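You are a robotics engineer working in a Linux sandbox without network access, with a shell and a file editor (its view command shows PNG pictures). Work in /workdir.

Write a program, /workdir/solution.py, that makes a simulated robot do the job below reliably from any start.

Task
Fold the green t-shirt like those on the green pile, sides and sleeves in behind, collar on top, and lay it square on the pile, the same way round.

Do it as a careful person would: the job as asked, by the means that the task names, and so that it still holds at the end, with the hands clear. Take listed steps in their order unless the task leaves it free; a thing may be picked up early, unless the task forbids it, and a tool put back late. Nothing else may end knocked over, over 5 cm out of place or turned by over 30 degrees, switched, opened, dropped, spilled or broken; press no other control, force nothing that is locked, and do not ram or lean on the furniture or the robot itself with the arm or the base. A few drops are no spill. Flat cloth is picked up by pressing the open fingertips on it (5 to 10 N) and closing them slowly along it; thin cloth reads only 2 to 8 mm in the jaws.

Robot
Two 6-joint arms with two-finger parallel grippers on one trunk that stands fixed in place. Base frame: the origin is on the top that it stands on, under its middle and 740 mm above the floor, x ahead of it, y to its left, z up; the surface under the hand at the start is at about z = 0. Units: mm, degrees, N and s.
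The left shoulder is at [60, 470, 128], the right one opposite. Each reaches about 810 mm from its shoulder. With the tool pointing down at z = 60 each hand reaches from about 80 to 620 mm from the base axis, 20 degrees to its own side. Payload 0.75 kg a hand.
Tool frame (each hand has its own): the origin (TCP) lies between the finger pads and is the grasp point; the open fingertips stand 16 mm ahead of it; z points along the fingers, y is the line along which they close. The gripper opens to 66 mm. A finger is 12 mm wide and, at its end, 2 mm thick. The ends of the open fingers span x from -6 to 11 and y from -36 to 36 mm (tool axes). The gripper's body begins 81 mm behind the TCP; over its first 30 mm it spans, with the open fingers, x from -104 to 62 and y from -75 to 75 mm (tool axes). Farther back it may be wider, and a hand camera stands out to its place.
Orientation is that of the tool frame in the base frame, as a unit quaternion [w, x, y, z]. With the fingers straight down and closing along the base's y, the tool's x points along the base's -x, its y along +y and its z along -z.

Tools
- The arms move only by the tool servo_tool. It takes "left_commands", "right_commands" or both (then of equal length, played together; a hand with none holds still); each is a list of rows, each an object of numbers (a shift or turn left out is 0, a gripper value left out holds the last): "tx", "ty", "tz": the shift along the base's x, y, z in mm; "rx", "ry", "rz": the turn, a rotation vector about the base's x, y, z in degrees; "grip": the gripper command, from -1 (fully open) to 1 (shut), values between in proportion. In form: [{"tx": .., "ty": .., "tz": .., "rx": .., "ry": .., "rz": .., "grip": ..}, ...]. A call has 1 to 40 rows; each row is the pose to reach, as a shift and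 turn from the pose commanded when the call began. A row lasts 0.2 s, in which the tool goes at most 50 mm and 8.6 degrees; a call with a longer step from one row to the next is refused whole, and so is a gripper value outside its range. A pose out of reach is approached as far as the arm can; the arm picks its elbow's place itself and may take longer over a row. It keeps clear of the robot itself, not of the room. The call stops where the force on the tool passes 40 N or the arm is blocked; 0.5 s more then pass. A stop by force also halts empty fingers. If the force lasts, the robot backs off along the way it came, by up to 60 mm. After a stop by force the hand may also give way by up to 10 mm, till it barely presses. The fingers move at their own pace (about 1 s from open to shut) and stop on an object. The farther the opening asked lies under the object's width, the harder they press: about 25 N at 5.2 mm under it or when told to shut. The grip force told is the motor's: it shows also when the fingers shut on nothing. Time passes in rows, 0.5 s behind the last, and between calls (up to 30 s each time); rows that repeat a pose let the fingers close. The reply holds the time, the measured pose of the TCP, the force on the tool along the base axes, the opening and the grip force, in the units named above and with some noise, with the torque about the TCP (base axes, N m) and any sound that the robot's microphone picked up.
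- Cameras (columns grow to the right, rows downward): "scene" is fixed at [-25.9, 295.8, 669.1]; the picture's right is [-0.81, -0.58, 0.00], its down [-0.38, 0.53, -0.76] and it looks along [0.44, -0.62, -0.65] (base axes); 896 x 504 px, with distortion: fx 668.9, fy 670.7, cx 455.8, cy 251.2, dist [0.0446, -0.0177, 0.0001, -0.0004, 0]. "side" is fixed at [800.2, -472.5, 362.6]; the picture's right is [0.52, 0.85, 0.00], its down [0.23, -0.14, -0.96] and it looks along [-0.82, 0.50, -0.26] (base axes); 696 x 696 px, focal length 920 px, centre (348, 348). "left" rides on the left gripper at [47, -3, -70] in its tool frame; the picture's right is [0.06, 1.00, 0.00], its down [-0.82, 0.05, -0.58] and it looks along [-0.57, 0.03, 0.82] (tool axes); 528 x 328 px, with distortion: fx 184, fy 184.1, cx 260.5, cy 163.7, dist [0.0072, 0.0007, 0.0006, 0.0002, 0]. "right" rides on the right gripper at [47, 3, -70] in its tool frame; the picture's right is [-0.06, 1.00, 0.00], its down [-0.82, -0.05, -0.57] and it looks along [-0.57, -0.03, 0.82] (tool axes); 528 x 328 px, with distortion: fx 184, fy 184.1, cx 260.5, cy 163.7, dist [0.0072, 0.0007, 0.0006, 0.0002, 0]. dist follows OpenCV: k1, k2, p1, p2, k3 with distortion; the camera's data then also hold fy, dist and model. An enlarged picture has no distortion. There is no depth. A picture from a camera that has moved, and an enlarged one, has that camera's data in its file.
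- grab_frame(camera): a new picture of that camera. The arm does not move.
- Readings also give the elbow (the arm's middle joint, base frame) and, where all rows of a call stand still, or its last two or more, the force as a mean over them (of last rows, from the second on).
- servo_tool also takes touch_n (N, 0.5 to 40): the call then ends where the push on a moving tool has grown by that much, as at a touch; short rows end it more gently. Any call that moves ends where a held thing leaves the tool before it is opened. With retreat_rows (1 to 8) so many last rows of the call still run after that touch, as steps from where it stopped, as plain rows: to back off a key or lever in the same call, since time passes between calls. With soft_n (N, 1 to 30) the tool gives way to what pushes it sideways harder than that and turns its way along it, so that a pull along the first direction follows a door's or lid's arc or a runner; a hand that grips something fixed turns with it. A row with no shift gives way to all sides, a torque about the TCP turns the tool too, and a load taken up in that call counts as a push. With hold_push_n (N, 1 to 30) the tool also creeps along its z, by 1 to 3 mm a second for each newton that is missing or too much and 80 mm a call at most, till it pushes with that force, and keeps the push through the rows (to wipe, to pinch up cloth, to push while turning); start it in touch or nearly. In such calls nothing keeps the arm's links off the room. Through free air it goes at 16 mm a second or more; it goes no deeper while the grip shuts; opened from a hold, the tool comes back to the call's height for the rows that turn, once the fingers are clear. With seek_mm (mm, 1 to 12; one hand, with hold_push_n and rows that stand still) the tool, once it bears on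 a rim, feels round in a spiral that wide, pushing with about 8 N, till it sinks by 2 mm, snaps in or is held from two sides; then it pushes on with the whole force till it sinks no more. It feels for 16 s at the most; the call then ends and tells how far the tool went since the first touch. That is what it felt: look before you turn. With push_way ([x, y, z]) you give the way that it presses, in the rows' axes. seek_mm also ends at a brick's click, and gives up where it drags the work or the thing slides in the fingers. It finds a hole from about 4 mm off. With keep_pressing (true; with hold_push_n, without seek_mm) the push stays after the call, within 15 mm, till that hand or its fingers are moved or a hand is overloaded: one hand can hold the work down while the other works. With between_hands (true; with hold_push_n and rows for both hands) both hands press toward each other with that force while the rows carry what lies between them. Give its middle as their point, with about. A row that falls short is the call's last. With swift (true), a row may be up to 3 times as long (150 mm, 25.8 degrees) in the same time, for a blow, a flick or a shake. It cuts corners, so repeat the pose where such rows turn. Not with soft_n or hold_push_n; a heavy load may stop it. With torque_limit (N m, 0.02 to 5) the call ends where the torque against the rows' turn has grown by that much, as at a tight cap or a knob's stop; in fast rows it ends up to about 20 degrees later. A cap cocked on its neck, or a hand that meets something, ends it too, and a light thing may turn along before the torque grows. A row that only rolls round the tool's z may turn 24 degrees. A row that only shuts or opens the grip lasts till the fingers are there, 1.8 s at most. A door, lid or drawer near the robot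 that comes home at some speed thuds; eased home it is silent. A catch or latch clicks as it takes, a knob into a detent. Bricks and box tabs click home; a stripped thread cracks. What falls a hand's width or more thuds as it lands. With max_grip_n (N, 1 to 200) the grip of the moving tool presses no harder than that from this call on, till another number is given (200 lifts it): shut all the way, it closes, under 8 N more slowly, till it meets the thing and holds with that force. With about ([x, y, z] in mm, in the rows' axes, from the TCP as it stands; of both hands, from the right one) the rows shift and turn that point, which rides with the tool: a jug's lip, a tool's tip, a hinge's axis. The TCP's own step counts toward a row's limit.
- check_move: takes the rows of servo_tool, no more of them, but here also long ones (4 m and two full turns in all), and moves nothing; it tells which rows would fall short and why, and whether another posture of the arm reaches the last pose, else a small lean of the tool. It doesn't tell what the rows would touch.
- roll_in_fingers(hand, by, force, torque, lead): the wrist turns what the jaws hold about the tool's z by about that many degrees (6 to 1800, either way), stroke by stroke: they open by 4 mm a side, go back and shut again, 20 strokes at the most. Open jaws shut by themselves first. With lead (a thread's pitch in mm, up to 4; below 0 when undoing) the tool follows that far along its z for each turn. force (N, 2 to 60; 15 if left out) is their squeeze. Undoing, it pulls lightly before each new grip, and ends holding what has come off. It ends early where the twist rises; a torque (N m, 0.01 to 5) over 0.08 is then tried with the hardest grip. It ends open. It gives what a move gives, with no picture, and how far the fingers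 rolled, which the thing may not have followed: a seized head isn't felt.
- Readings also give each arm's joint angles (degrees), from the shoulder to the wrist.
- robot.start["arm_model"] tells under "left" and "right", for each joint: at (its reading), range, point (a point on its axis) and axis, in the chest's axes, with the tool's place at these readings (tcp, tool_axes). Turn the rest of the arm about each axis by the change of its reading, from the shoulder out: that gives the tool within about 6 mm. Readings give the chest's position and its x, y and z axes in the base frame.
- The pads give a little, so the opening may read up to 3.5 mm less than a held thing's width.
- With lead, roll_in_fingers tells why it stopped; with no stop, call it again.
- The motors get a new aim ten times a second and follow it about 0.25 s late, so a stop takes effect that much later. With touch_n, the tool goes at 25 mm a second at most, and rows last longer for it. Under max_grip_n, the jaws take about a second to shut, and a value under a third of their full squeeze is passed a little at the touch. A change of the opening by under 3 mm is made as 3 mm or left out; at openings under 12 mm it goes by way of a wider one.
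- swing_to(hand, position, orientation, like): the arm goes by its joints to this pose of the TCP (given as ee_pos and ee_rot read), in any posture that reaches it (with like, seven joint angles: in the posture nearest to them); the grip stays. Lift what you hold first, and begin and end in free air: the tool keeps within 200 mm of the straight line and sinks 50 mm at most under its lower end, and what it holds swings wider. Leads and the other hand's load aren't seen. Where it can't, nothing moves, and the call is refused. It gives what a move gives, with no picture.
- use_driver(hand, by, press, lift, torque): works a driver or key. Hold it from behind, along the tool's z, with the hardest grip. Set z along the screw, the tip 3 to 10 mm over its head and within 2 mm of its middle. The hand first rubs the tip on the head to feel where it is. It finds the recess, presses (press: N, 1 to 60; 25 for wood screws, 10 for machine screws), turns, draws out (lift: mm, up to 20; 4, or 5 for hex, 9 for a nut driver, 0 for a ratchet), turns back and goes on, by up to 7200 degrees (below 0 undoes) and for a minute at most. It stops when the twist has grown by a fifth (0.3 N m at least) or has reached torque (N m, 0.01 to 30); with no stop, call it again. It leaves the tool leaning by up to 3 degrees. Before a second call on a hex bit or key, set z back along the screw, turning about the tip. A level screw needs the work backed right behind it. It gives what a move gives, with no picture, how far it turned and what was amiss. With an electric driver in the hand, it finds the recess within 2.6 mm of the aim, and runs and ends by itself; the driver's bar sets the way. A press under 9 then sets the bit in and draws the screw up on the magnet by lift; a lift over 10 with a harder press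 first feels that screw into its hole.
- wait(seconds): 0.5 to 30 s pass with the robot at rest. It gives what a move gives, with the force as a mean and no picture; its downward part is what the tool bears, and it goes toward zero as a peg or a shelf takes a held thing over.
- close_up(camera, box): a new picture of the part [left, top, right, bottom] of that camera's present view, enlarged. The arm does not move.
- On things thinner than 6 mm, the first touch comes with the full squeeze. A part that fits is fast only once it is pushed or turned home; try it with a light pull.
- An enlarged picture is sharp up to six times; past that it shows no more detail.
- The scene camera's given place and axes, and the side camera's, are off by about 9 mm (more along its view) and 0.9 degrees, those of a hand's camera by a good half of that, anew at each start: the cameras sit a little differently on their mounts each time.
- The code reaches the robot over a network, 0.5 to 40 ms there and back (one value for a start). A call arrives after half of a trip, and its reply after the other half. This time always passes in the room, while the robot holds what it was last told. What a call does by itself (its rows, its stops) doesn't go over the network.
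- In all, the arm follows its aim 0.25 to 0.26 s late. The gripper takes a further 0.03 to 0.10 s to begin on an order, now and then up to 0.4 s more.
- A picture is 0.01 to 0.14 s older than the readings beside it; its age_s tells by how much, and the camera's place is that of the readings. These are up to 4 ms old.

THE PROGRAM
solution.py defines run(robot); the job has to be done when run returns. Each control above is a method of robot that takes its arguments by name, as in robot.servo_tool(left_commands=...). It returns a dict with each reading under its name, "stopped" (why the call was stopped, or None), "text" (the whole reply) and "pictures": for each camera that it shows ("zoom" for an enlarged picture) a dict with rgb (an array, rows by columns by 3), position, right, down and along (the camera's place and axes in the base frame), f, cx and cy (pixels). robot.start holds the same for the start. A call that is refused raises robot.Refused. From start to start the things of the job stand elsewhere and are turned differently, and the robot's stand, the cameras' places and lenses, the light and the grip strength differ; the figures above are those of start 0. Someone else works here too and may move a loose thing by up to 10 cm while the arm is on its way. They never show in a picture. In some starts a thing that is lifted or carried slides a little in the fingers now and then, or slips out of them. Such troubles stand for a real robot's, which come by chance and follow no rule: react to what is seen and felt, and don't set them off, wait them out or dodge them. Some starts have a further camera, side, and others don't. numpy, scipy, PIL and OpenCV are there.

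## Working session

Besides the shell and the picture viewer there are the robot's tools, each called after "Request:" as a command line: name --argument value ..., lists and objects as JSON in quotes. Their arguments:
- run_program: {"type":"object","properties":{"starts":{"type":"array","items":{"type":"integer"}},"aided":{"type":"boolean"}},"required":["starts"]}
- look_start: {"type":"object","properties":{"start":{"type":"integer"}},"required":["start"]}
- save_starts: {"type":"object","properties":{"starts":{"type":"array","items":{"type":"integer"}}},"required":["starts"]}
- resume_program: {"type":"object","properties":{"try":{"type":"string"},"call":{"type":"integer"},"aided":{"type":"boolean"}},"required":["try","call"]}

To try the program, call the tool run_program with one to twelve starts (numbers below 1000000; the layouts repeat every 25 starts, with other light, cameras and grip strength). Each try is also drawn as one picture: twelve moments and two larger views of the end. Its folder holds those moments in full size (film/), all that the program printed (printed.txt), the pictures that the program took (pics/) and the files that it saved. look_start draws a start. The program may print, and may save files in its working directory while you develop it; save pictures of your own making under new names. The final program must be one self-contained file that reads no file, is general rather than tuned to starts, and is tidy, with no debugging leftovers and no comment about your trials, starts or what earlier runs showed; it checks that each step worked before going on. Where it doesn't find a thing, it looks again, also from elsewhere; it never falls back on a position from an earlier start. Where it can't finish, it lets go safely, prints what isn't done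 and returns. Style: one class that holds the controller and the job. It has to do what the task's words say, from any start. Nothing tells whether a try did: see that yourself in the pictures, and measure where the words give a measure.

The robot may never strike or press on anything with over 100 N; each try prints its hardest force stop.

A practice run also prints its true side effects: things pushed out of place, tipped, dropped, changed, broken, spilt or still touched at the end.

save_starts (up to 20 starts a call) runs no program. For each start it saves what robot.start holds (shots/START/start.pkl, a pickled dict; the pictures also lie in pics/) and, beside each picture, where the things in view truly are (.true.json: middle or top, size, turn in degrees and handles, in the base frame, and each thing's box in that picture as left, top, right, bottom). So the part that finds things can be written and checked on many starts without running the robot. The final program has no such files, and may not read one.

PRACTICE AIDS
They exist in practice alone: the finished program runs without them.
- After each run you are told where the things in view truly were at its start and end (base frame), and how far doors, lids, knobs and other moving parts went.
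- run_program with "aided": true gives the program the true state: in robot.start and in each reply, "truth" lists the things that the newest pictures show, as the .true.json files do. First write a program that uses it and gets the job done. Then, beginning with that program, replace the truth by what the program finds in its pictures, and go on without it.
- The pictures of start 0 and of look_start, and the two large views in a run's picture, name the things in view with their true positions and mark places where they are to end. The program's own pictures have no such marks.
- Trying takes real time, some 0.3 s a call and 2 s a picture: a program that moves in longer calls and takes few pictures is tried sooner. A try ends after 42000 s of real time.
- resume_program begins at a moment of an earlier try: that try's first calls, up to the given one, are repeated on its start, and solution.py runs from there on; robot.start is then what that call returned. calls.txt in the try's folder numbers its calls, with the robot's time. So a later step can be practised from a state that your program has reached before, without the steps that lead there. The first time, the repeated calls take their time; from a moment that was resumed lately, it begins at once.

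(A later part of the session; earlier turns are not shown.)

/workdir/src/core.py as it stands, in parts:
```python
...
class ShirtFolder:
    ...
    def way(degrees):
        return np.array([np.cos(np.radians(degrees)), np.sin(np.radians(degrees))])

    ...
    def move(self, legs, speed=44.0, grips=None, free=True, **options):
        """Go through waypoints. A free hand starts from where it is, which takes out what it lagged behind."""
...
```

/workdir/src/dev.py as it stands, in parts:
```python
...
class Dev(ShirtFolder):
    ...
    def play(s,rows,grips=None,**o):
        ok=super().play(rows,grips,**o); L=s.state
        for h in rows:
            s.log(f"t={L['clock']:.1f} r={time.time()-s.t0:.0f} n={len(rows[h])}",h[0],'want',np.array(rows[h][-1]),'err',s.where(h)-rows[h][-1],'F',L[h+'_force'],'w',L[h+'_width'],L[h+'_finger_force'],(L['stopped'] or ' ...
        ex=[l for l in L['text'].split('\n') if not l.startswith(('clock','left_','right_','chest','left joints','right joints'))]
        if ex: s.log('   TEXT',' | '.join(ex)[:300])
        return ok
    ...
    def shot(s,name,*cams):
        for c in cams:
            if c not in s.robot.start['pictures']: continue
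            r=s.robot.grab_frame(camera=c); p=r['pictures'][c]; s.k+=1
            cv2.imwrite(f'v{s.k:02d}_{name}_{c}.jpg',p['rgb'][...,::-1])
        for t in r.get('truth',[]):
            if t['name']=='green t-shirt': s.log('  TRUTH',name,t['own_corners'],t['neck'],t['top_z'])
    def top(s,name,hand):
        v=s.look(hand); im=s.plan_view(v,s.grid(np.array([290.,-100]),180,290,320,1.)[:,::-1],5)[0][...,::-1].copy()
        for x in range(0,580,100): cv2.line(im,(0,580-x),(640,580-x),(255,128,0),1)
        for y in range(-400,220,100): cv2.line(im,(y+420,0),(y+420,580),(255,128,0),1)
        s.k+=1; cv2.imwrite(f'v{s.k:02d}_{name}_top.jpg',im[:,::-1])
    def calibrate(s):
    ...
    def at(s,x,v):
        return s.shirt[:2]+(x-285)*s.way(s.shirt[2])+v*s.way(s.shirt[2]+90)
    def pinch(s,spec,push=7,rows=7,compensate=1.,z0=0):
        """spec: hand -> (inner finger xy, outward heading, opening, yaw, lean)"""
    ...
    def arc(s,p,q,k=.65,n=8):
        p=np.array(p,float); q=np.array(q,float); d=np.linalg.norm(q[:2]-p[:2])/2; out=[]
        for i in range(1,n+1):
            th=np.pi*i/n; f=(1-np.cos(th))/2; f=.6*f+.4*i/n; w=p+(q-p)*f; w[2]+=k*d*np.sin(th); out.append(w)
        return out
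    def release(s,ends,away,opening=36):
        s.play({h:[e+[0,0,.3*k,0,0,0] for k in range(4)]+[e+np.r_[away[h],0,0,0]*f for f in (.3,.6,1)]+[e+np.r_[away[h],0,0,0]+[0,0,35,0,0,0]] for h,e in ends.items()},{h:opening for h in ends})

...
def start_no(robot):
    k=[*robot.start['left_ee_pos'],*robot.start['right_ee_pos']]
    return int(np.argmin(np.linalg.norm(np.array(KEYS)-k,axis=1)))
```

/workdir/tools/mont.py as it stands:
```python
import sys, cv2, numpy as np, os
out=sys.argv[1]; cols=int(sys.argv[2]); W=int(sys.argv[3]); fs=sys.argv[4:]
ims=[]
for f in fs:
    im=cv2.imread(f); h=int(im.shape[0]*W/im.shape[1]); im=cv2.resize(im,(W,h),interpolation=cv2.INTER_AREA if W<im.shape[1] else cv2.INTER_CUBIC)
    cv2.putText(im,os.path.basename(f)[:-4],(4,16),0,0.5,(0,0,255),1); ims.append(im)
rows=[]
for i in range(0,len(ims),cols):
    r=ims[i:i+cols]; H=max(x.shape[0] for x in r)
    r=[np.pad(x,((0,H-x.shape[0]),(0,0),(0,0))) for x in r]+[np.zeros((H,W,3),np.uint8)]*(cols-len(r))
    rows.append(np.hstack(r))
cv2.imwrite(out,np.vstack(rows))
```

```bash
cd /workdir; ls runs/008_start2 runs/008_start2/*/ | head -60; cat runs/008_start2/log.txt | tail -20; python tools/mont.py view/m.png 2 700 start0/pics/000_scene.png start0/pics/000_side.png runs/008_start2/v*sl_top.jpg runs/008_start2/v*sl_scene.jpg
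```

```text
runs/008_start2:
calls.txt
film
film.png
log.txt
pics
printed.txt
solution.py
v01_slpinch_zoom.jpg
v02_sl_top.jpg
v03_sl_scene.jpg

runs/008_start2/film/:
00_0s.png
01_6s.png
02_13s.png
03_21s.png
04_28s.png
05_33s.png
06_33s.png
07_44s.png
08_51s.png
09_56s.png
10_61s.png
11_61s.png

runs/008_start2/pics/:
000_left.json
000_left.png
000_right.json
000_right.png
000_scene.json
000_scene.png
000_side.json
000_side.png
005_right.json
005_right.png
008_right.json
008_right.png
012_right.json
012_right.png
016_right.json
016_right.png
021_left.json
021_left.png
025_left.json
025_left.png
028_left.json
028_left.png
032_left.json
032_left.png
038_zoom.json
038_zoom.png
043_right.json
043_right.png
044_scene.json
044_scene.png
t=2.6 r=2 n=10 r want [ 300. -420.  280.   20.    0.    0.] err [ 1.8  1.9  2.6  0.1 -0.   0.7] F [2.6, 1.6, 2.1] w 66.0 0.0 
t=4.9 r=4 n=9 r want [ 130. -100.  284.    0.    0.    0.] err [-0.3 -3.7 -2.6  0.3  0.5 -1.4] F [-1.1, -5.1, -3.0] w 66.0 0.0 
t=9.2 r=8 n=12 r want [ 300. -250.  145.   90.    0.    0.] err [-3.6  1.3  4.  -0.5 -1.4 -0.1] F [0.5, 0.9, 1.7] w 66.0 0.1 
t=13.0 r=12 n=11 r want [ 480. -100.  185.  175.    5.    9.] err [-2.5 -0.4 -9.8 -0.5 -1.7 -0.8] F [-6.9, -5.9, -2.4] w 66.0 0.0 
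t=20.9 r=18 n=32 r want [ 300. -130.  185.  -70.    0.   10.] err [ 5.1 -0.2  0.1  0.7 -2.4 -0.7] F [3.6, 3.8, 1.4] w 66.0 0.1 
t=25.0 r=22 n=12 r want [ 300. -420.  280.   20.    0.    0.] err [-2.5  1.7  3.2 -0.1 -3.   0.5] F [-0.2, 0.6, -1.7] w 66.0 0.1 
t=27.6 r=24 n=10 l want [130.   0. 284.   0.   0.   0.] err [ 1.9 -3.3 -4.  -0.3  0.7  0.2] F [-0.7, 6.8, -5.6] w 66.0 0.1 
t=31.8 r=28 n=13 l want [300.  50. 145. -90.   0.   0.] err [-4.6  6.9 -1.   0.5 -0.1  1.5] F [2.2, -3.7, 1.2] w 66.0 0.0 
t=35.6 r=32 n=11 l want [ 420.    0.  135. -170.   10.  -17.] err [-3.3  3.  -2.9 -0.2 -2.4  0.6] F [-4.9, 5.4, -2.0] w 66.0 0.1 
t=44.0 r=39 n=33 l want [300. -30. 185.  80.   0. -20.] err [ 6.2 -1.4 -8.4 -0.  -2.4  1.5] F [4.9, -8.0, 1.7] w 66.0 0.0 
t=48.4 r=42 n=14 l want [300. 400. 280. -20.   0.   0.] err [-3.  -1.7 14.5  0.  -3.6  0. ] F [1.9, -0.6, -0.3] w 66.0 0.1 
shirt [ 284.9  -94.     0.8 -209.9   -0.  -212.4   24.6 -218.9   41.2 -226.7   52.3 -212.4   70.1 -186.5  137.3 -157.4  194.6 -114.4  265.5  -20.1  204.1  -36.9  166.1  226.5  165.2] [(np.float64(0.7086614173228346), 180), (np.float64(0.7532051282051282), 235), (np.float64(0.9829059829059829), 230), (np.float64(0.9936708860759493), 157), (np.float64(0.6893617021276596), 162), (np.float64(0.8938775510204081), 219), (np.float64(0.97), 194), (np.float64(0.6447876447876448), 167)]
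CAL {'left': [-0.00246, 0.02084, -0.01441, 0.05794, 0.04467, -0.02568, -0.00392, 0.00275, 0.00236, -3.52329, -0.18885, 12.3673], 'right': [-0.0121, 0.00483, -0.00689, 0.08236, -0.02431, -0.03547, 0.00131, 0.00471, 0.00051, 2.12307, -1.84103, -0.64433]} [284.9, -94.0, 0.8, -209.9, -0.0, -212.4, 24.6, -218.9, 41.2, -226.7, 52.3, -212.4, 70.1, -186.5, 137.3, -157.4, 194.6, -114.4, 265.5, -20.1, 204.1, -36.9, 166.1, 226.5, 165.2]
t=50.7 r=44 n=8 r want [ 207.8 -322.1   28.     0.     0.     0. ] err [-0.8 -1.7  4.2  0.3  0.7 -0.3] F [0.0, 0.4, 2.0] w 44.0 0.0 
t=51.6 r=50 n=2 r want [ 207.8 -322.1    6.     0.     0.     0. ] err [-1.1  0.6  0.4  0.1  0.2  0.2] F [-0.3, 1.6, 2.4] w 44.0 0.1 
t=54.7 r=122 n=13 r want [ 207.8 -303.1    6.     0.     0.     0. ] err [ 0.8 -3.9 -3.7 -0.4  0.1 -0. ] F [0.0, -2.8, 8.1] w 4.0 3.5 
t=56.2 r=154 n=5 r want [204.7 -80.1  14.    0.    0.  -25. ] err [-0.9 -6.6  1.1  0.3 -0.2 -0.8] F [-1.3, -6.4, -0.1] w 4.0 3.7 
t=58.8 r=195 n=8 r want [204.7 -55.1  89.    0.    0.  -25. ] err [ 0.5 -4.  -7.9 -0.3 -0.3 -1.9] F [-0.9, -2.3, -2.1] w 36.0 0.1 
t=60.5 r=202 n=6 r want [ 130. -100.  284.    0.    0.    0.] err [ 1.9  6.5  2.5  0.3  0.  -0.1] F [1.0, -0.8, -2.6] w 66.0 0.1 
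  TRUTH sl [[505.0, 63.0, 2.0], [513.0, -163.0, 11.0], [179.0, -59.0, 21.0], [160.0, 142.0, 2.0]] [77.0, -112.0, 2.0] 22.0
```

View /workdir/view/m.png

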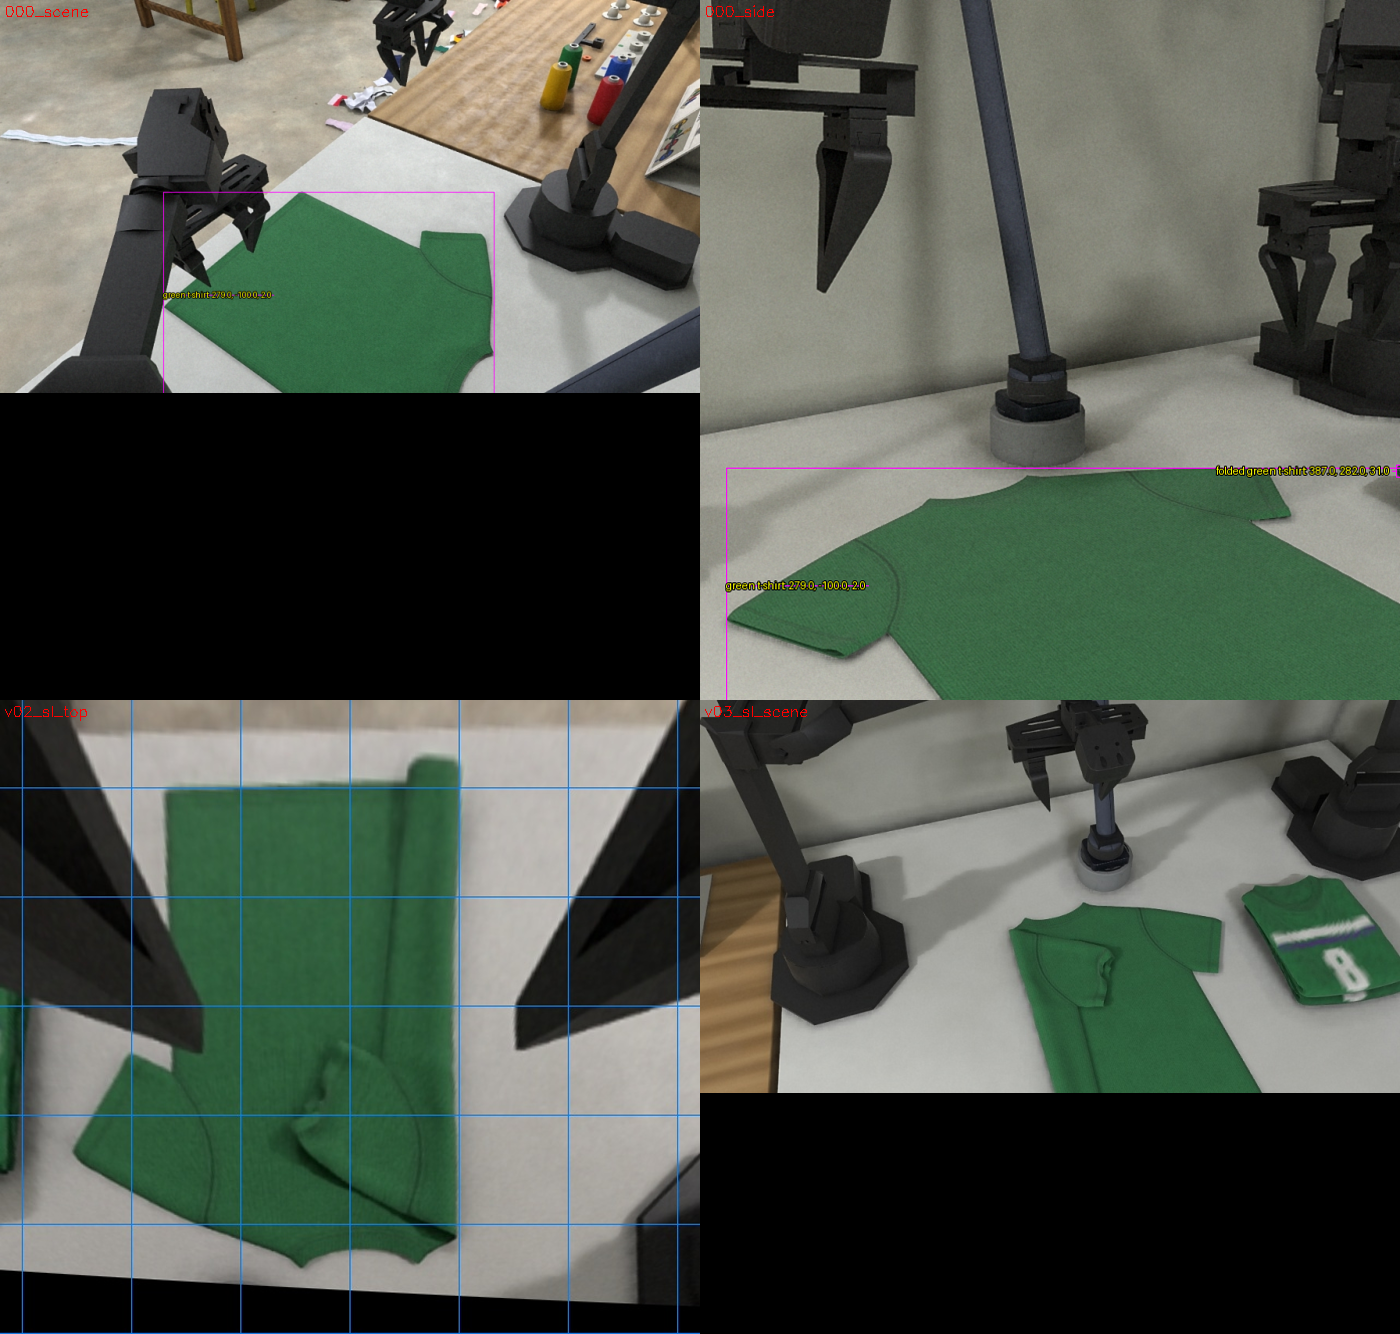

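```bash
cd /workdir; python tools/mont.py view/m.png 4 400 runs/008_start[0147]/v*pinch_zoom.jpg runs/008_start[2356]/v*pinch_zoom.jpg; grep -h "n=13" runs/008_start*/log.txt | grep -v " l want"
```

```text
t=54.9 r=114 n=13 r want [ 489.  -252.3    6.     0.     0.     0. ] err [ 1.8 -1.6 -4.9 -0.2  0.3  0.2] F [-4.7, -3.9, 8.9] w 2.3 12.3 
t=69.3 r=266 n=13 r want [ 209.4 -320.8    6.     0.     0.     0. ] err [ 2.8 -3.2 -3.  -0.3  0.3 -0.1] F [0.2, -4.1, 8.0] w 2.0 3.2 
t=54.7 r=133 n=13 r want [ 493.6 -250.4    6.    45.     0.     0. ] err [ 3.5 -1.  -1.2  0.4  0.8  0.5] F [4.3, 1.1, 9.8] w 3.8 3.3 
t=69.8 r=296 n=13 r want [ 208.3 -323.4    6.    33.     0.     0. ] err [ 2.2 -2.1 -2.9 -0.3  0.1  0.1] F [0.7, -3.4, 9.2] w 3.8 4.7 
t=54.7 r=122 n=13 r want [ 207.8 -303.1    6.     0.     0.     0. ] err [ 0.8 -3.9 -3.7 -0.4  0.1 -0. ] F [0.0, -2.8, 8.1] w 4.0 3.5 
t=54.7 r=125 n=13 r want [ 205.3 -307.     6.     0.     0.     0. ] err [ 1.  -2.8 -5.7  0.1  0.1 -0.2] F [0.6, -2.3, 7.1] w 5.0 2.1 
t=54.5 r=119 n=13 r want [ 419.4 -248.7    6.     0.     0.     0. ] err [ 0.8 -2.8 -5.5 -0.1  0.5 -0.1] F [-2.0, -2.7, 9.7] w 0.0 1.8 
t=68.6 r=210 n=13 r want [ 210.6 -319.3    6.     0.     0.     0. ] err [ 1.4 -3.5 -4.2 -0.4 -0.  -0.1] F [-0.1, -4.2, 7.9] w 2.2 23.3 
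t=55.2 r=129 n=13 r want [ 207.3 -311.6    6.     0.     0.     0. ] err [-0.3 -4.1 -4.8 -0.   0.1  0. ] F [-0.4, -4.2, 7.6] w 3.1 33.0 
t=54.2 r=116 n=13 r want [ 208.9 -310.1    6.     0.     0.     0. ] err [ 1.5 -1.8 -3.3 -0.2  0.5  0.1] F [-0.9, -3.8, 6.2] w 3.0 31.1 
t=54.9 r=123 n=13 r want [ 485.8 -253.7    6.     0.     0.     0. ] err [ 0.4 -1.3 -5.7  0.3  0.9  0.4] F [-3.7, -2.7, 8.1] w 0.0 5.4 
t=69.2 r=235 n=13 r want [ 226.3 -307.3    6.     0.     0.     0. ] err [ 1.1 -4.6 -4.9 -0.1  0.  -0.3] F [-0.8, -3.4, 7.2] w 2.4 11.2 
```

View /workdir/view/m.png

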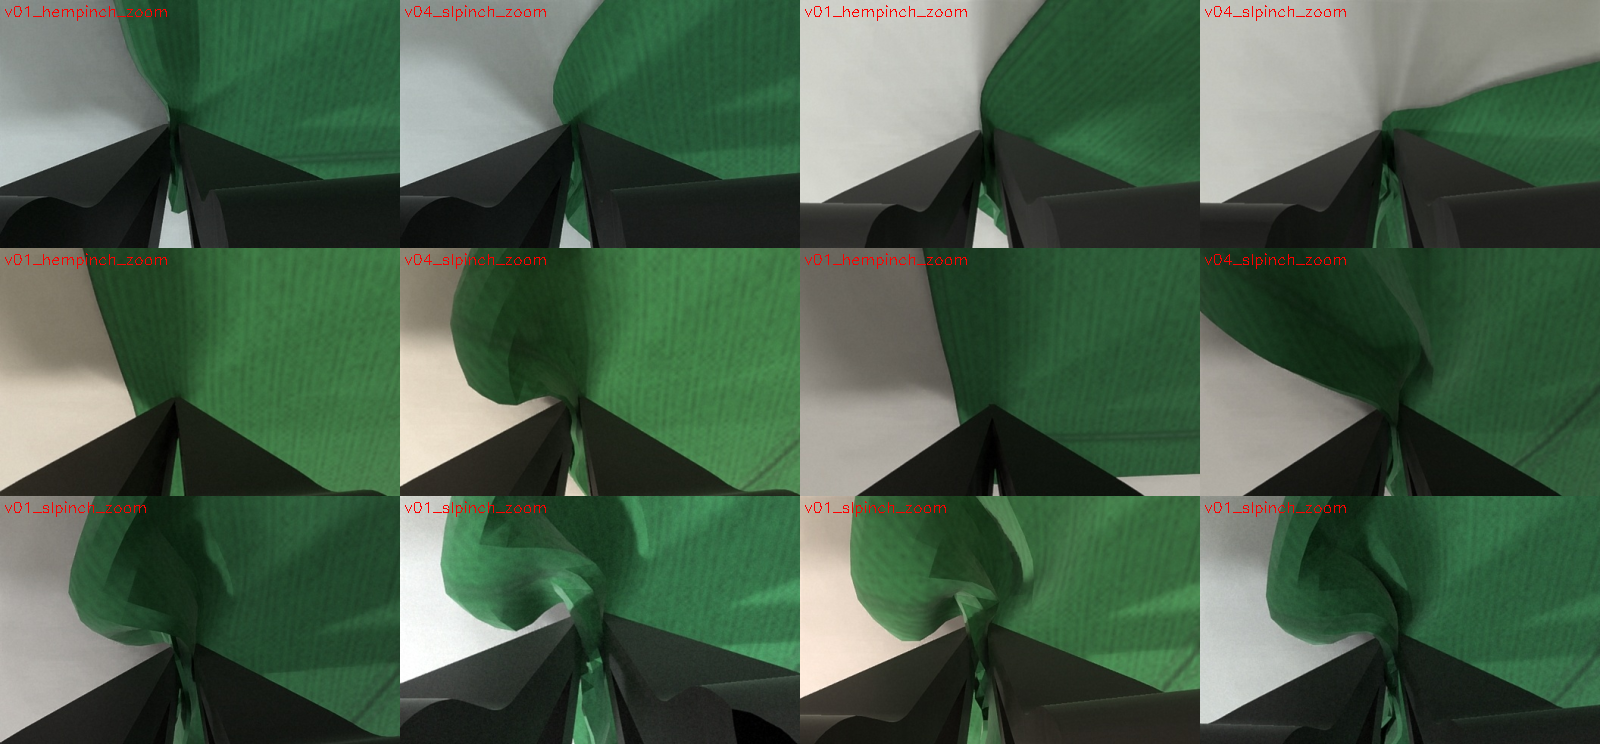

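```bash
cd /workdir; cat > exp/e6.py <<'EOF'
def run(robot):
    s=Dev(robot); var=start_no(robot)
    s.calibrate(); F=95; h='right'
    def look(name):
        s.move({h:[[130,-100,284,0,0,0]]},grips={h:66}); s.top(name,h); s.shot(name,'scene')
    def one(x,v,o,name,lean=25,out=90,k=.8,rows=4,tilt=0,zend=14,over=0,pre=0,show=True):
        sg=np.sign(v); y0=(out-90)*sg; b=s.pinch({h:(s.at(x,v),out*sg,o,y0,-tilt*s.way(out*sg))},rows=5)
        e=np.r_[s.at(x,sg*(2*F-abs(v)-over)),zend,-y0,0,sg*lean]
        A=s.arc(b[h],e,k,n=24); i0=pre
        if pre: s.move({h:A[:pre]},free=False)
        idx=np.linspace(i0,24,rows+1).round().astype(int)[1:]-1
        s.play({h:[A[i] for i in idx]+[e]},swift=True)
        s.release({h:e},{h:[0,-sg*25,40]})
        if show: look(name)
    def dab(pts,name):
        for p in pts:
            q=np.r_[p,0,0,0,0]
            s.move({h:[q+[0,0,45,0,0,0],q+[0,0,6,0,0,0]]},grips={h:20}); s.play({h:[q+[0,0,4,0,0,0]]*3},hold_push_n=8,push_way=[0,0,-1]); s.move({h:[q+[0,0,45,0,0,0]]})
        look(name)
    if var==0: one(205,-205,44,'sl',rows=3)
    if var==1: one(205,-205,44,'sl',rows=2,k=.7)
    if var==2: one(205,-205,44,'sl',rows=4); dab([s.at(x,-82) for x in (490,420,350)],'dab')
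    if var==3: one(205,-205,44,'sl',rows=2,pre=11,k=1.)
    if var==4: one(300,-146,36,'seam',rows=2,tilt=7,k=1.)
    if var==5: one(380,-146,36,'seam',rows=2,tilt=7,k=1.)
    if var==6: one(490,-148,40,'hem',out=45,rows=3,tilt=5); one(205,-220,36,'sl',out=57,rows=4)
    if var==7: one(205,-220,36,'sl',out=57,rows=3,tilt=5)
    if var==8: one(205,-205,44,'sl',rows=3,k=1.1)
    if var==9: one(205,-205,44,'sl',rows=3,k=.5)
    if var==10: one(232,-195,40,'sl',out=57,rows=3,tilt=5)
    if var==11: one(270,-146,36,'seam',rows=3,tilt=7,k=1.)
EOF
cat src/core.py src/dev.py exp/e6.py > solution.py; python -c "import solution"
```

```text
(no output)
```

Request:
run_program --starts '[0,1,2,3,4,5,6,7,8,9,10,11]' --aided true

```text
start 0: the program ran to its end; ended at 60 s after 35 calls; force stops 0; side effects: none; picture: runs/009_start0/film.png
truly, at the start (base frame, mm): green t-shirt middle [279.0, -100.0, 2.0], its own corners (two of the hem, then the upper outer ends) [[510.0, 67.0, 2.0], [511.0, -266.0, 2.0], [164.0, -352.0, 3.0], [164.0, 153.0, 3.0]], the middle of its top edge [76.0, -100.0, 2.0], 100% lying open; folded green t-shirt middle [387.0, 282.0, 31.0], turned 80.0 degrees; folded green t-shirt middle [391.0, 295.0, 10.0], turned 77.0 degrees
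truly, at the end (base frame, mm): green t-shirt middle [278.0, -78.0, 4.0], its own corners (two of the hem, then the upper outer ends) [[505.0, 64.0, 2.0], [512.0, -155.0, 9.0], [180.0, -67.0, 27.0], [160.0, 143.0, 2.0]], the middle of its top edge [78.0, -111.0, 2.0], 81% lying open; folded green t-shirt middle [387.0, 282.0, 31.0], turned 80.0 degrees; folded green t-shirt middle [391.0, 295.0, 10.0], turned 77.0 degrees

start 1: the program ran to its end; ended at 60 s after 35 calls; force stops 0; side effects: none; picture: runs/009_start1/film.png
truly, at the start (base frame, mm): green t-shirt middle [279.0, -100.0, 2.0], its own corners (two of the hem, then the upper outer ends) [[510.0, 67.0, 2.0], [511.0, -266.0, 2.0], [164.0, -352.0, 3.0], [164.0, 153.0, 3.0]], the middle of its top edge [76.0, -100.0, 2.0], 100% lying open; folded green t-shirt middle [374.0, 284.0, 31.0], turned 107.0 degrees; folded green t-shirt middle [372.0, 287.0, 10.0], turned 104.0 degrees
truly, at the end (base frame, mm): green t-shirt middle [277.0, -74.0, 4.0], its own corners (two of the hem, then the upper outer ends) [[506.0, 64.0, 2.0], [508.0, -150.0, 8.0], [170.0, -58.0, 21.0], [161.0, 145.0, 2.0]], the middle of its top edge [78.0, -106.0, 2.0], 78% lying open; folded green t-shirt middle [374.0, 284.0, 31.0], turned 107.0 degrees; folded green t-shirt middle [372.0, 287.0, 10.0], turned 104.0 degrees

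start 2: the program ran to its end; ended at 72 s after 47 calls; force stops 0; side effects: none; picture: runs/009_start2/film.png
truly, at the start (base frame, mm): green t-shirt middle [279.0, -100.0, 2.0], its own corners (two of the hem, then the upper outer ends) [[510.0, 67.0, 2.0], [510.0, -266.0, 2.0], [164.0, -352.0, 3.0], [164.0, 152.0, 3.0]], the middle of its top edge [76.0, -100.0, 2.0], 100% lying open; folded green t-shirt middle [247.0, 269.0, 31.0], turned 85.0 degrees; folded green t-shirt middle [249.0, 282.0, 10.0], turned 83.0 degrees
truly, at the end (base frame, mm): green t-shirt middle [278.0, -79.0, 4.0], its own corners (two of the hem, then the upper outer ends) [[507.0, 62.0, 2.0], [509.0, -167.0, 14.0], [182.0, -76.0, 30.0], [160.0, 144.0, 2.0]], the middle of its top edge [77.0, -110.0, 2.0], 82% lying open; folded green t-shirt middle [247.0, 269.0, 31.0], turned 85.0 degrees; folded green t-shirt middle [249.0, 282.0, 10.0], turned 83.0 degrees

start 3: the program ran to its end; ended at 63 s after 36 calls; force stops 0; side effects: none; picture: runs/009_start3/film.png
truly, at the start (base frame, mm): green t-shirt middle [279.0, -100.0, 2.0], its own corners (two of the hem, then the upper outer ends) [[510.0, 67.0, 2.0], [511.0, -266.0, 2.0], [164.0, -352.0, 3.0], [164.0, 153.0, 3.0]], the middle of its top edge [76.0, -100.0, 2.0], 100% lying open; folded green t-shirt middle [350.0, 247.0, 31.0], turned 94.0 degrees; folded green t-shirt middle [348.0, 253.0, 10.0], turned 92.0 degrees
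truly, at the end (base frame, mm): green t-shirt middle [276.0, -76.0, 5.0], its own corners (two of the hem, then the upper outer ends) [[508.0, 58.0, 2.0], [500.0, -197.0, 12.0], [176.0, -58.0, 26.0], [161.0, 146.0, 2.0]], the middle of its top edge [78.0, -108.0, 2.0], 80% lying open; folded green t-shirt middle [350.0, 247.0, 31.0], turned 94.0 degrees; folded green t-shirt middle [348.0, 253.0, 10.0], turned 92.0 degrees

start 4: the program ran to its end; ended at 60 s after 35 calls; force stops 0; side effects: none; picture: runs/009_start4/film.png
truly, at the start (base frame, mm): green t-shirt middle [279.0, -100.0, 2.0], its own corners (two of the hem, then the upper outer ends) [[510.0, 67.0, 2.0], [510.0, -266.0, 2.0], [164.0, -352.0, 3.0], [164.0, 152.0, 3.0]], the middle of its top edge [76.0, -100.0, 2.0], 100% lying open; folded green t-shirt middle [359.0, 368.0, 31.0], turned 90.0 degrees; folded green t-shirt middle [360.0, 377.0, 10.0], turned 88.0 degrees
truly, at the end (base frame, mm): green t-shirt middle [279.0, -100.0, 2.0], its own corners (two of the hem, then the upper outer ends) [[511.0, 66.0, 2.0], [508.0, -268.0, 2.0], [168.0, -351.0, 2.0], [164.0, 152.0, 3.0]], the middle of its top edge [76.0, -100.0, 2.0], 100% lying open; folded green t-shirt middle [359.0, 368.0, 31.0], turned 90.0 degrees; folded green t-shirt middle [360.0, 377.0, 10.0], turned 88.0 degrees

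start 5: the program ran to its end; ended at 60 s after 35 calls; force stops 0; side effects: none; picture: runs/009_start5/film.png
truly, at the start (base frame, mm): green t-shirt middle [279.0, -100.0, 2.0], its own corners (two of the hem, then the upper outer ends) [[510.0, 67.0, 2.0], [510.0, -266.0, 2.0], [164.0, -352.0, 3.0], [164.0, 152.0, 3.0]], the middle of its top edge [76.0, -100.0, 2.0], 100% lying open; folded green t-shirt middle [359.0, 378.0, 31.0], turned 93.0 degrees; folded green t-shirt middle [358.0, 385.0, 10.0], turned 91.0 degrees
truly, at the end (base frame, mm): green t-shirt middle [279.0, -101.0, 2.0], its own corners (two of the hem, then the upper outer ends) [[510.0, 64.0, 2.0], [508.0, -269.0, 2.0], [165.0, -353.0, 2.0], [165.0, 152.0, 2.0]], the middle of its top edge [77.0, -100.0, 2.0], 100% lying open; folded green t-shirt middle [359.0, 378.0, 31.0], turned 93.0 degrees; folded green t-shirt middle [358.0, 385.0, 10.0], turned 91.0 degrees

start 6: the program crashed; ended at 54 s after 31 calls; force stops 0; side effects: sports tee is still touched; picture: runs/009_start6/film.png
truly, at the start (base frame, mm): green t-shirt middle [279.0, -100.0, 2.0], its own corners (two of the hem, then the upper outer ends) [[510.0, 67.0, 2.0], [511.0, -266.0, 2.0], [164.0, -352.0, 3.0], [164.0, 153.0, 3.0]], the middle of its top edge [76.0, -100.0, 2.0], 100% lying open; folded green t-shirt middle [317.0, 309.0, 31.0], turned 115.0 degrees; folded green t-shirt middle [315.0, 319.0, 10.0], turned 113.0 degrees
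truly, at the end (base frame, mm): green t-shirt middle [283.0, -104.0, 2.0], its own corners (two of the hem, then the upper outer ends) [[515.0, 62.0, 2.0], [502.0, -255.0, 8.0], [168.0, -355.0, 2.0], [169.0, 149.0, 3.0]], the middle of its top edge [81.0, -104.0, 2.0], 100% lying open; folded green t-shirt middle [317.0, 309.0, 31.0], turned 115.0 degrees; folded green t-shirt middle [315.0, 319.0, 10.0], turned 113.0 degrees
Traceback (most recent call last):
  File "solution.py", line 417, in run
    if var==6: one(490,-148,40,'hem',out=45,rows=3,tilt=5); one(205,-220,36,'sl',out=57,rows=4)
               ~~~^^^^^^^^^^^^^^^^^^^^^^^^^^^^^^^^^^^^^^^^
  File "solution.py", line 403, in one
    s.play({h:[A[i] for i in idx]+[e]},swift=True)
    ~~~~~~^^^^^^^^^^^^^^^^^^^^^^^^^^^^^^^^^^^^^^^^
  File "solution.py", line 333, in play
    ok=super().play(rows,grips,**o); L=s.state
  File "solution.py", line 146, in play
    self.state = self.robot.servo_tool(**commands, **options)
                 ~~~~~~~~~~~~~~~~~~~~~^^^^^^^^^^^^^^^^^^^^^^^
Refused: row 1 steps farther than a row can; nothing moved

start 7: the program crashed; ended at 54 s after 31 calls; force stops 0; side effects: sports tee is still touched; picture: runs/009_start7/film.png
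truly, at the start (base frame, mm): green t-shirt middle [279.0, -100.0, 2.0], its own corners (two of the hem, then the upper outer ends) [[510.0, 67.0, 2.0], [510.0, -266.0, 2.0], [164.0, -352.0, 3.0], [164.0, 152.0, 3.0]], the middle of its top edge [76.0, -100.0, 2.0], 100% lying open; folded green t-shirt middle [357.0, 386.0, 31.0], turned 81.0 degrees; folded green t-shirt middle [360.0, 399.0, 10.0], turned 79.0 degrees
truly, at the end (base frame, mm): green t-shirt middle [279.0, -105.0, 2.0], its own corners (two of the hem, then the upper outer ends) [[507.0, 66.0, 2.0], [513.0, -266.0, 2.0], [170.0, -355.0, 9.0], [160.0, 145.0, 2.0]], the middle of its top edge [78.0, -109.0, 2.0], 100% lying open; folded green t-shirt middle [357.0, 386.0, 31.0], turned 81.0 degrees; folded green t-shirt middle [360.0, 399.0, 10.0], turned 79.0 degrees
Traceback (most recent call last):
  File "solution.py", line 418, in run
    if var==7: one(205,-220,36,'sl',out=57,rows=3,tilt=5)
               ~~~^^^^^^^^^^^^^^^^^^^^^^^^^^^^^^^^^^^^^^^
  File "solution.py", line 403, in one
    s.play({h:[A[i] for i in idx]+[e]},swift=True)
    ~~~~~~^^^^^^^^^^^^^^^^^^^^^^^^^^^^^^^^^^^^^^^^
  File "solution.py", line 333, in play
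    ok=super().play(rows,grips,**o); L=s.state
  File "solution.py", line 146, in play
    self.state = self.robot.servo_tool(**commands, **options)
                 ~~~~~~~~~~~~~~~~~~~~~^^^^^^^^^^^^^^^^^^^^^^^
Refused: row 2 steps farther than a row can; nothing moved

start 8: the program ran to its end; ended at 59 s after 35 calls; force stops 0; side effects: none; picture: runs/009_start8/film.png
truly, at the start (base frame, mm): green t-shirt middle [279.0, -100.0, 2.0], its own corners (two of the hem, then the upper outer ends) [[510.0, 67.0, 2.0], [510.0, -266.0, 2.0], [164.0, -352.0, 3.0], [164.0, 152.0, 3.0]], the middle of its top edge [76.0, -100.0, 2.0], 100% lying open; folded green t-shirt middle [349.0, 352.0, 31.0], turned 113.0 degrees; folded green t-shirt middle [346.0, 361.0, 10.0], turned 111.0 degrees
truly, at the end (base frame, mm): green t-shirt middle [277.0, -77.0, 4.0], its own corners (two of the hem, then the upper outer ends) [[507.0, 61.0, 2.0], [457.0, -255.0, 4.0], [173.0, -54.0, 18.0], [161.0, 145.0, 2.0]], the middle of its top edge [78.0, -109.0, 2.0], 81% lying open; folded green t-shirt middle [349.0, 352.0, 31.0], turned 113.0 degrees; folded green t-shirt middle [346.0, 361.0, 10.0], turned 111.0 degrees

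start 9: the program ran to its end; ended at 59 s after 35 calls; force stops 0; side effects: none; picture: runs/009_start9/film.png
truly, at the start (base frame, mm): green t-shirt middle [279.0, -100.0, 2.0], its own corners (two of the hem, then the upper outer ends) [[510.0, 67.0, 2.0], [510.0, -266.0, 2.0], [164.0, -352.0, 3.0], [164.0, 152.0, 3.0]], the middle of its top edge [76.0, -100.0, 2.0], 100% lying open; folded green t-shirt middle [271.0, 291.0, 31.0], turned 74.0 degrees; folded green t-shirt middle [276.0, 298.0, 10.0], turned 71.0 degrees
truly, at the end (base frame, mm): green t-shirt middle [277.0, -78.0, 4.0], its own corners (two of the hem, then the upper outer ends) [[504.0, 63.0, 2.0], [511.0, -148.0, 8.0], [180.0, -65.0, 31.0], [159.0, 141.0, 2.0]], the middle of its top edge [77.0, -113.0, 2.0], 80% lying open; folded green t-shirt middle [271.0, 291.0, 31.0], turned 74.0 degrees; folded green t-shirt middle [276.0, 298.0, 10.0], turned 71.0 degrees

start 10: the program crashed; ended at 54 s after 31 calls; force stops 0; side effects: sports tee is still touched; picture: runs/009_start10/film.png
truly, at the start (base frame, mm): green t-shirt middle [279.0, -100.0, 2.0], its own corners (two of the hem, then the upper outer ends) [[510.0, 67.0, 2.0], [510.0, -266.0, 2.0], [164.0, -352.0, 3.0], [164.0, 152.0, 3.0]], the middle of its top edge [76.0, -100.0, 2.0], 100% lying open; folded green t-shirt middle [384.0, 286.0, 31.0], turned 98.0 degrees; folded green t-shirt middle [382.0, 289.0, 10.0], turned 96.0 degrees
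truly, at the end (base frame, mm): green t-shirt middle [279.0, -104.0, 2.0], its own corners (two of the hem, then the upper outer ends) [[508.0, 66.0, 2.0], [512.0, -267.0, 2.0], [175.0, -355.0, 5.0], [162.0, 147.0, 2.0]], the middle of its top edge [78.0, -107.0, 2.0], 100% lying open; folded green t-shirt middle [384.0, 286.0, 31.0], turned 98.0 degrees; folded green t-shirt middle [382.0, 289.0, 10.0], turned 96.0 degrees
Traceback (most recent call last):
  File "solution.py", line 421, in run
    if var==10: one(232,-195,40,'sl',out=57,rows=3,tilt=5)
                ~~~^^^^^^^^^^^^^^^^^^^^^^^^^^^^^^^^^^^^^^^
  File "solution.py", line 403, in one
    s.play({h:[A[i] for i in idx]+[e]},swift=True)
    ~~~~~~^^^^^^^^^^^^^^^^^^^^^^^^^^^^^^^^^^^^^^^^
  File "solution.py", line 333, in play
    ok=super().play(rows,grips,**o); L=s.state
  File "solution.py", line 146, in play
    self.state = self.robot.servo_tool(**commands, **options)
                 ~~~~~~~~~~~~~~~~~~~~~^^^^^^^^^^^^^^^^^^^^^^^
Refused: row 2 steps farther than a row can; nothing moved

start 11: the program ran to its end; ended at 59 s after 35 calls; force stops 0; side effects: none; picture: runs/009_start11/film.png
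truly, at the start (base frame, mm): green t-shirt middle [279.0, -100.0, 2.0], its own corners (two of the hem, then the upper outer ends) [[510.0, 67.0, 2.0], [510.0, -266.0, 2.0], [164.0, -352.0, 3.0], [164.0, 152.0, 3.0]], the middle of its top edge [76.0, -100.0, 2.0], 100% lying open; folded green t-shirt middle [305.0, 344.0, 31.0], turned 92.0 degrees; folded green t-shirt middle [306.0, 352.0, 10.0], turned 90.0 degrees
truly, at the end (base frame, mm): green t-shirt middle [279.0, -99.0, 2.0], its own corners (two of the hem, then the upper outer ends) [[510.0, 67.0, 2.0], [509.0, -267.0, 2.0], [170.0, -350.0, 1.0], [164.0, 152.0, 3.0]], the middle of its top edge [76.0, -100.0, 2.0], 100% lying open; folded green t-shirt middle [305.0, 344.0, 31.0], turned 92.0 degrees; folded green t-shirt middle [306.0, 352.0, 10.0], turned 90.0 degrees
```

```bash
cd /workdir; sed -i 's/cv2.putText(im,os.path.basename(f)\[:-4\]/cv2.putText(im,f.split("start")[-1][:-4].replace("pics\/","")/' tools/mont.py; python tools/mont.py view/m.png 4 420 runs/009_start[012389]/v*top.jpg; grep -h "n=11 r want \[[ 0-9.]* -[23]" runs/009_start*/log.txt | grep -v 175
```

```text
t=54.5 r=126 n=11 r want [ 204.4 -310.9    6.     0.     0.    -0. ] err [ 1.7 -2.3 -3.5 -0.6  0.2 -0.2] F [1.2, -2.0, 6.1] w 2.9 24.6 
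t=53.6 r=124 n=11 r want [ 207.  -308.8    6.     0.     0.    -0. ] err [-0.9 -4.  -3.  -0.1 -0.  -0.1] F [0.3, -4.4, 6.9] w 3.1 12.3 
t=53.5 r=129 n=11 r want [ 237.1 -301.9    6.    33.    -2.7    4.2] err [-0.3 -5.  -1.6 -0.2  0.5 -0. ] F [0.2, -4.6, 9.4] w 2.4 20.9 
t=53.8 r=127 n=11 r want [ 267.9 -251.7    6.     0.    -0.     7. ] err [ 0.4 -1.7 -2.8  0.1  0.3  0.1] F [-1.5, -3.8, 10.8] w 0.0 5.7 
t=54.0 r=128 n=11 r want [ 207.7 -303.2    6.     0.     0.    -0. ] err [ 1.  -3.7 -3.8 -0.4  0.4 -0. ] F [-0.1, -4.4, 11.9] w 4.0 4.9 
t=54.9 r=131 n=11 r want [ 204.9 -306.7    6.     0.     0.    -0. ] err [ 1.  -3.2 -5.8 -0.1  0.5  0. ] F [0.3, -2.6, 6.8] w 4.2 2.0 
t=57.6 r=198 n=11 r want [ 204.8 -207.6  120.1    0.     0.   -11.1] err [-1.5 -4.6  3.3  0.6 -0.3 -0.4] F [0.2, -4.2, -0.9] w 2.9 21.0 
t=53.8 r=108 n=11 r want [ 300.  -249.2    6.     0.    -0.     7. ] err [-0.4 -2.1 -5.1 -0.  -0.1  0.1] F [-3.9, -5.2, 13.7] w 0.0 9.2 
t=54.0 r=115 n=11 r want [ 382.  -252.3    6.     0.    -0.     7. ] err [-0.9 -4.6 -5.4 -0.1  0.   0. ] F [-3.6, -4.9, 9.3] w 0.0 14.7 
t=53.7 r=121 n=11 r want [ 495.4 -249.8    6.    45.    -3.5    3.5] err [ 7.4 -5.6 -4.8 -0.1  1.2  0.3] F [5.6, -0.7, 8.7] w 2.1 21.6 
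t=54.1 r=117 n=11 r want [ 203.1 -322.1    6.    33.    -2.7    4.2] err [ 0.5 -2.4 -5.   0.1 -0.1  0.2] F [-0.8, -3.2, 10.1] w 2.4 23.9 
t=53.5 r=129 n=11 r want [ 202.6 -308.1    6.     0.     0.    -0. ] err [ 0.9 -2.4 -4.8 -0.2  0.2 -0.1] F [-0.1, -4.9, 6.8] w 3.9 8.6 
t=53.9 r=131 n=11 r want [ 201.5 -310.8    6.     0.     0.    -0. ] err [ 0.2 -3.  -5.5  0.  -0.2 -0.2] F [0.4, -4.9, 8.1] w 3.2 5.1 
```

View /workdir/view/m.png

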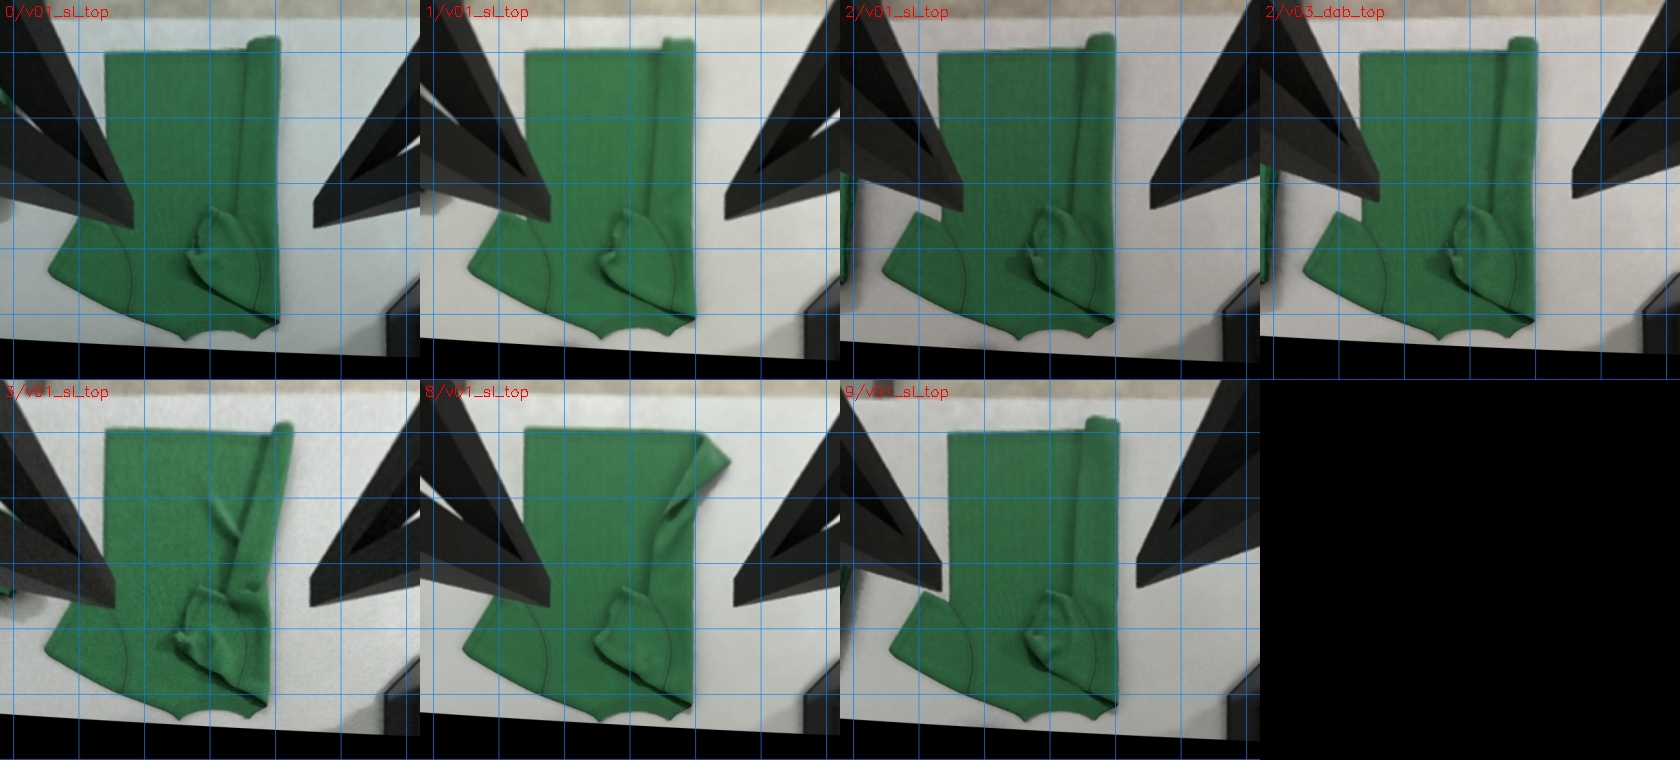

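```bash
cd /workdir; ls runs/00[245]_start*/ | head -70 | tr '\n' ' '; ls view; ls shots/*/pics/000_side.png
```

```text
runs/002_start1/: pics  runs/004_start0/: a_right.jpg b_right.jpg c_right.jpg c_scene.jpg c_side.jpg calls.txt d_right.jpg d_scene.jpg d_side.jpg film film.png pics printed.txt solution.py  runs/005_start0/: calls.txt data.pkl film film.png pics printed.txt solution.py  runs/005_start1/: calls.txt data.pkl film film.png pics printed.txt solution.py  runs/005_start2/: calls.txt data.pkl film film.png pics printed.txt solution.py  runs/005_start3/: calls.txt data.pkl film film.png pics printed.txt solution.py m.png
ov_left0.png
ov_left1.png
ov_right0.png
ov_right1.png
ov_scene0.png
ov_scene1.png
p.png
shots/0/pics/000_side.png
shots/1/pics/000_side.png
shots/10/pics/000_side.png
shots/11/pics/000_side.png
shots/12/pics/000_side.png
shots/13/pics/000_side.png
shots/14/pics/000_side.png
shots/15/pics/000_side.png
shots/16/pics/000_side.png
shots/17/pics/000_side.png
shots/18/pics/000_side.png
shots/19/pics/000_side.png
shots/2/pics/000_side.png
shots/20/pics/000_side.png
shots/21/pics/000_side.png
shots/22/pics/000_side.png
shots/23/pics/000_side.png
shots/24/pics/000_side.png
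shots/3/pics/000_side.png
shots/4/pics/000_side.png
shots/5/pics/000_side.png
shots/6/pics/000_side.png
shots/7/pics/000_side.png
shots/8/pics/000_side.png
shots/9/pics/000_side.png
```

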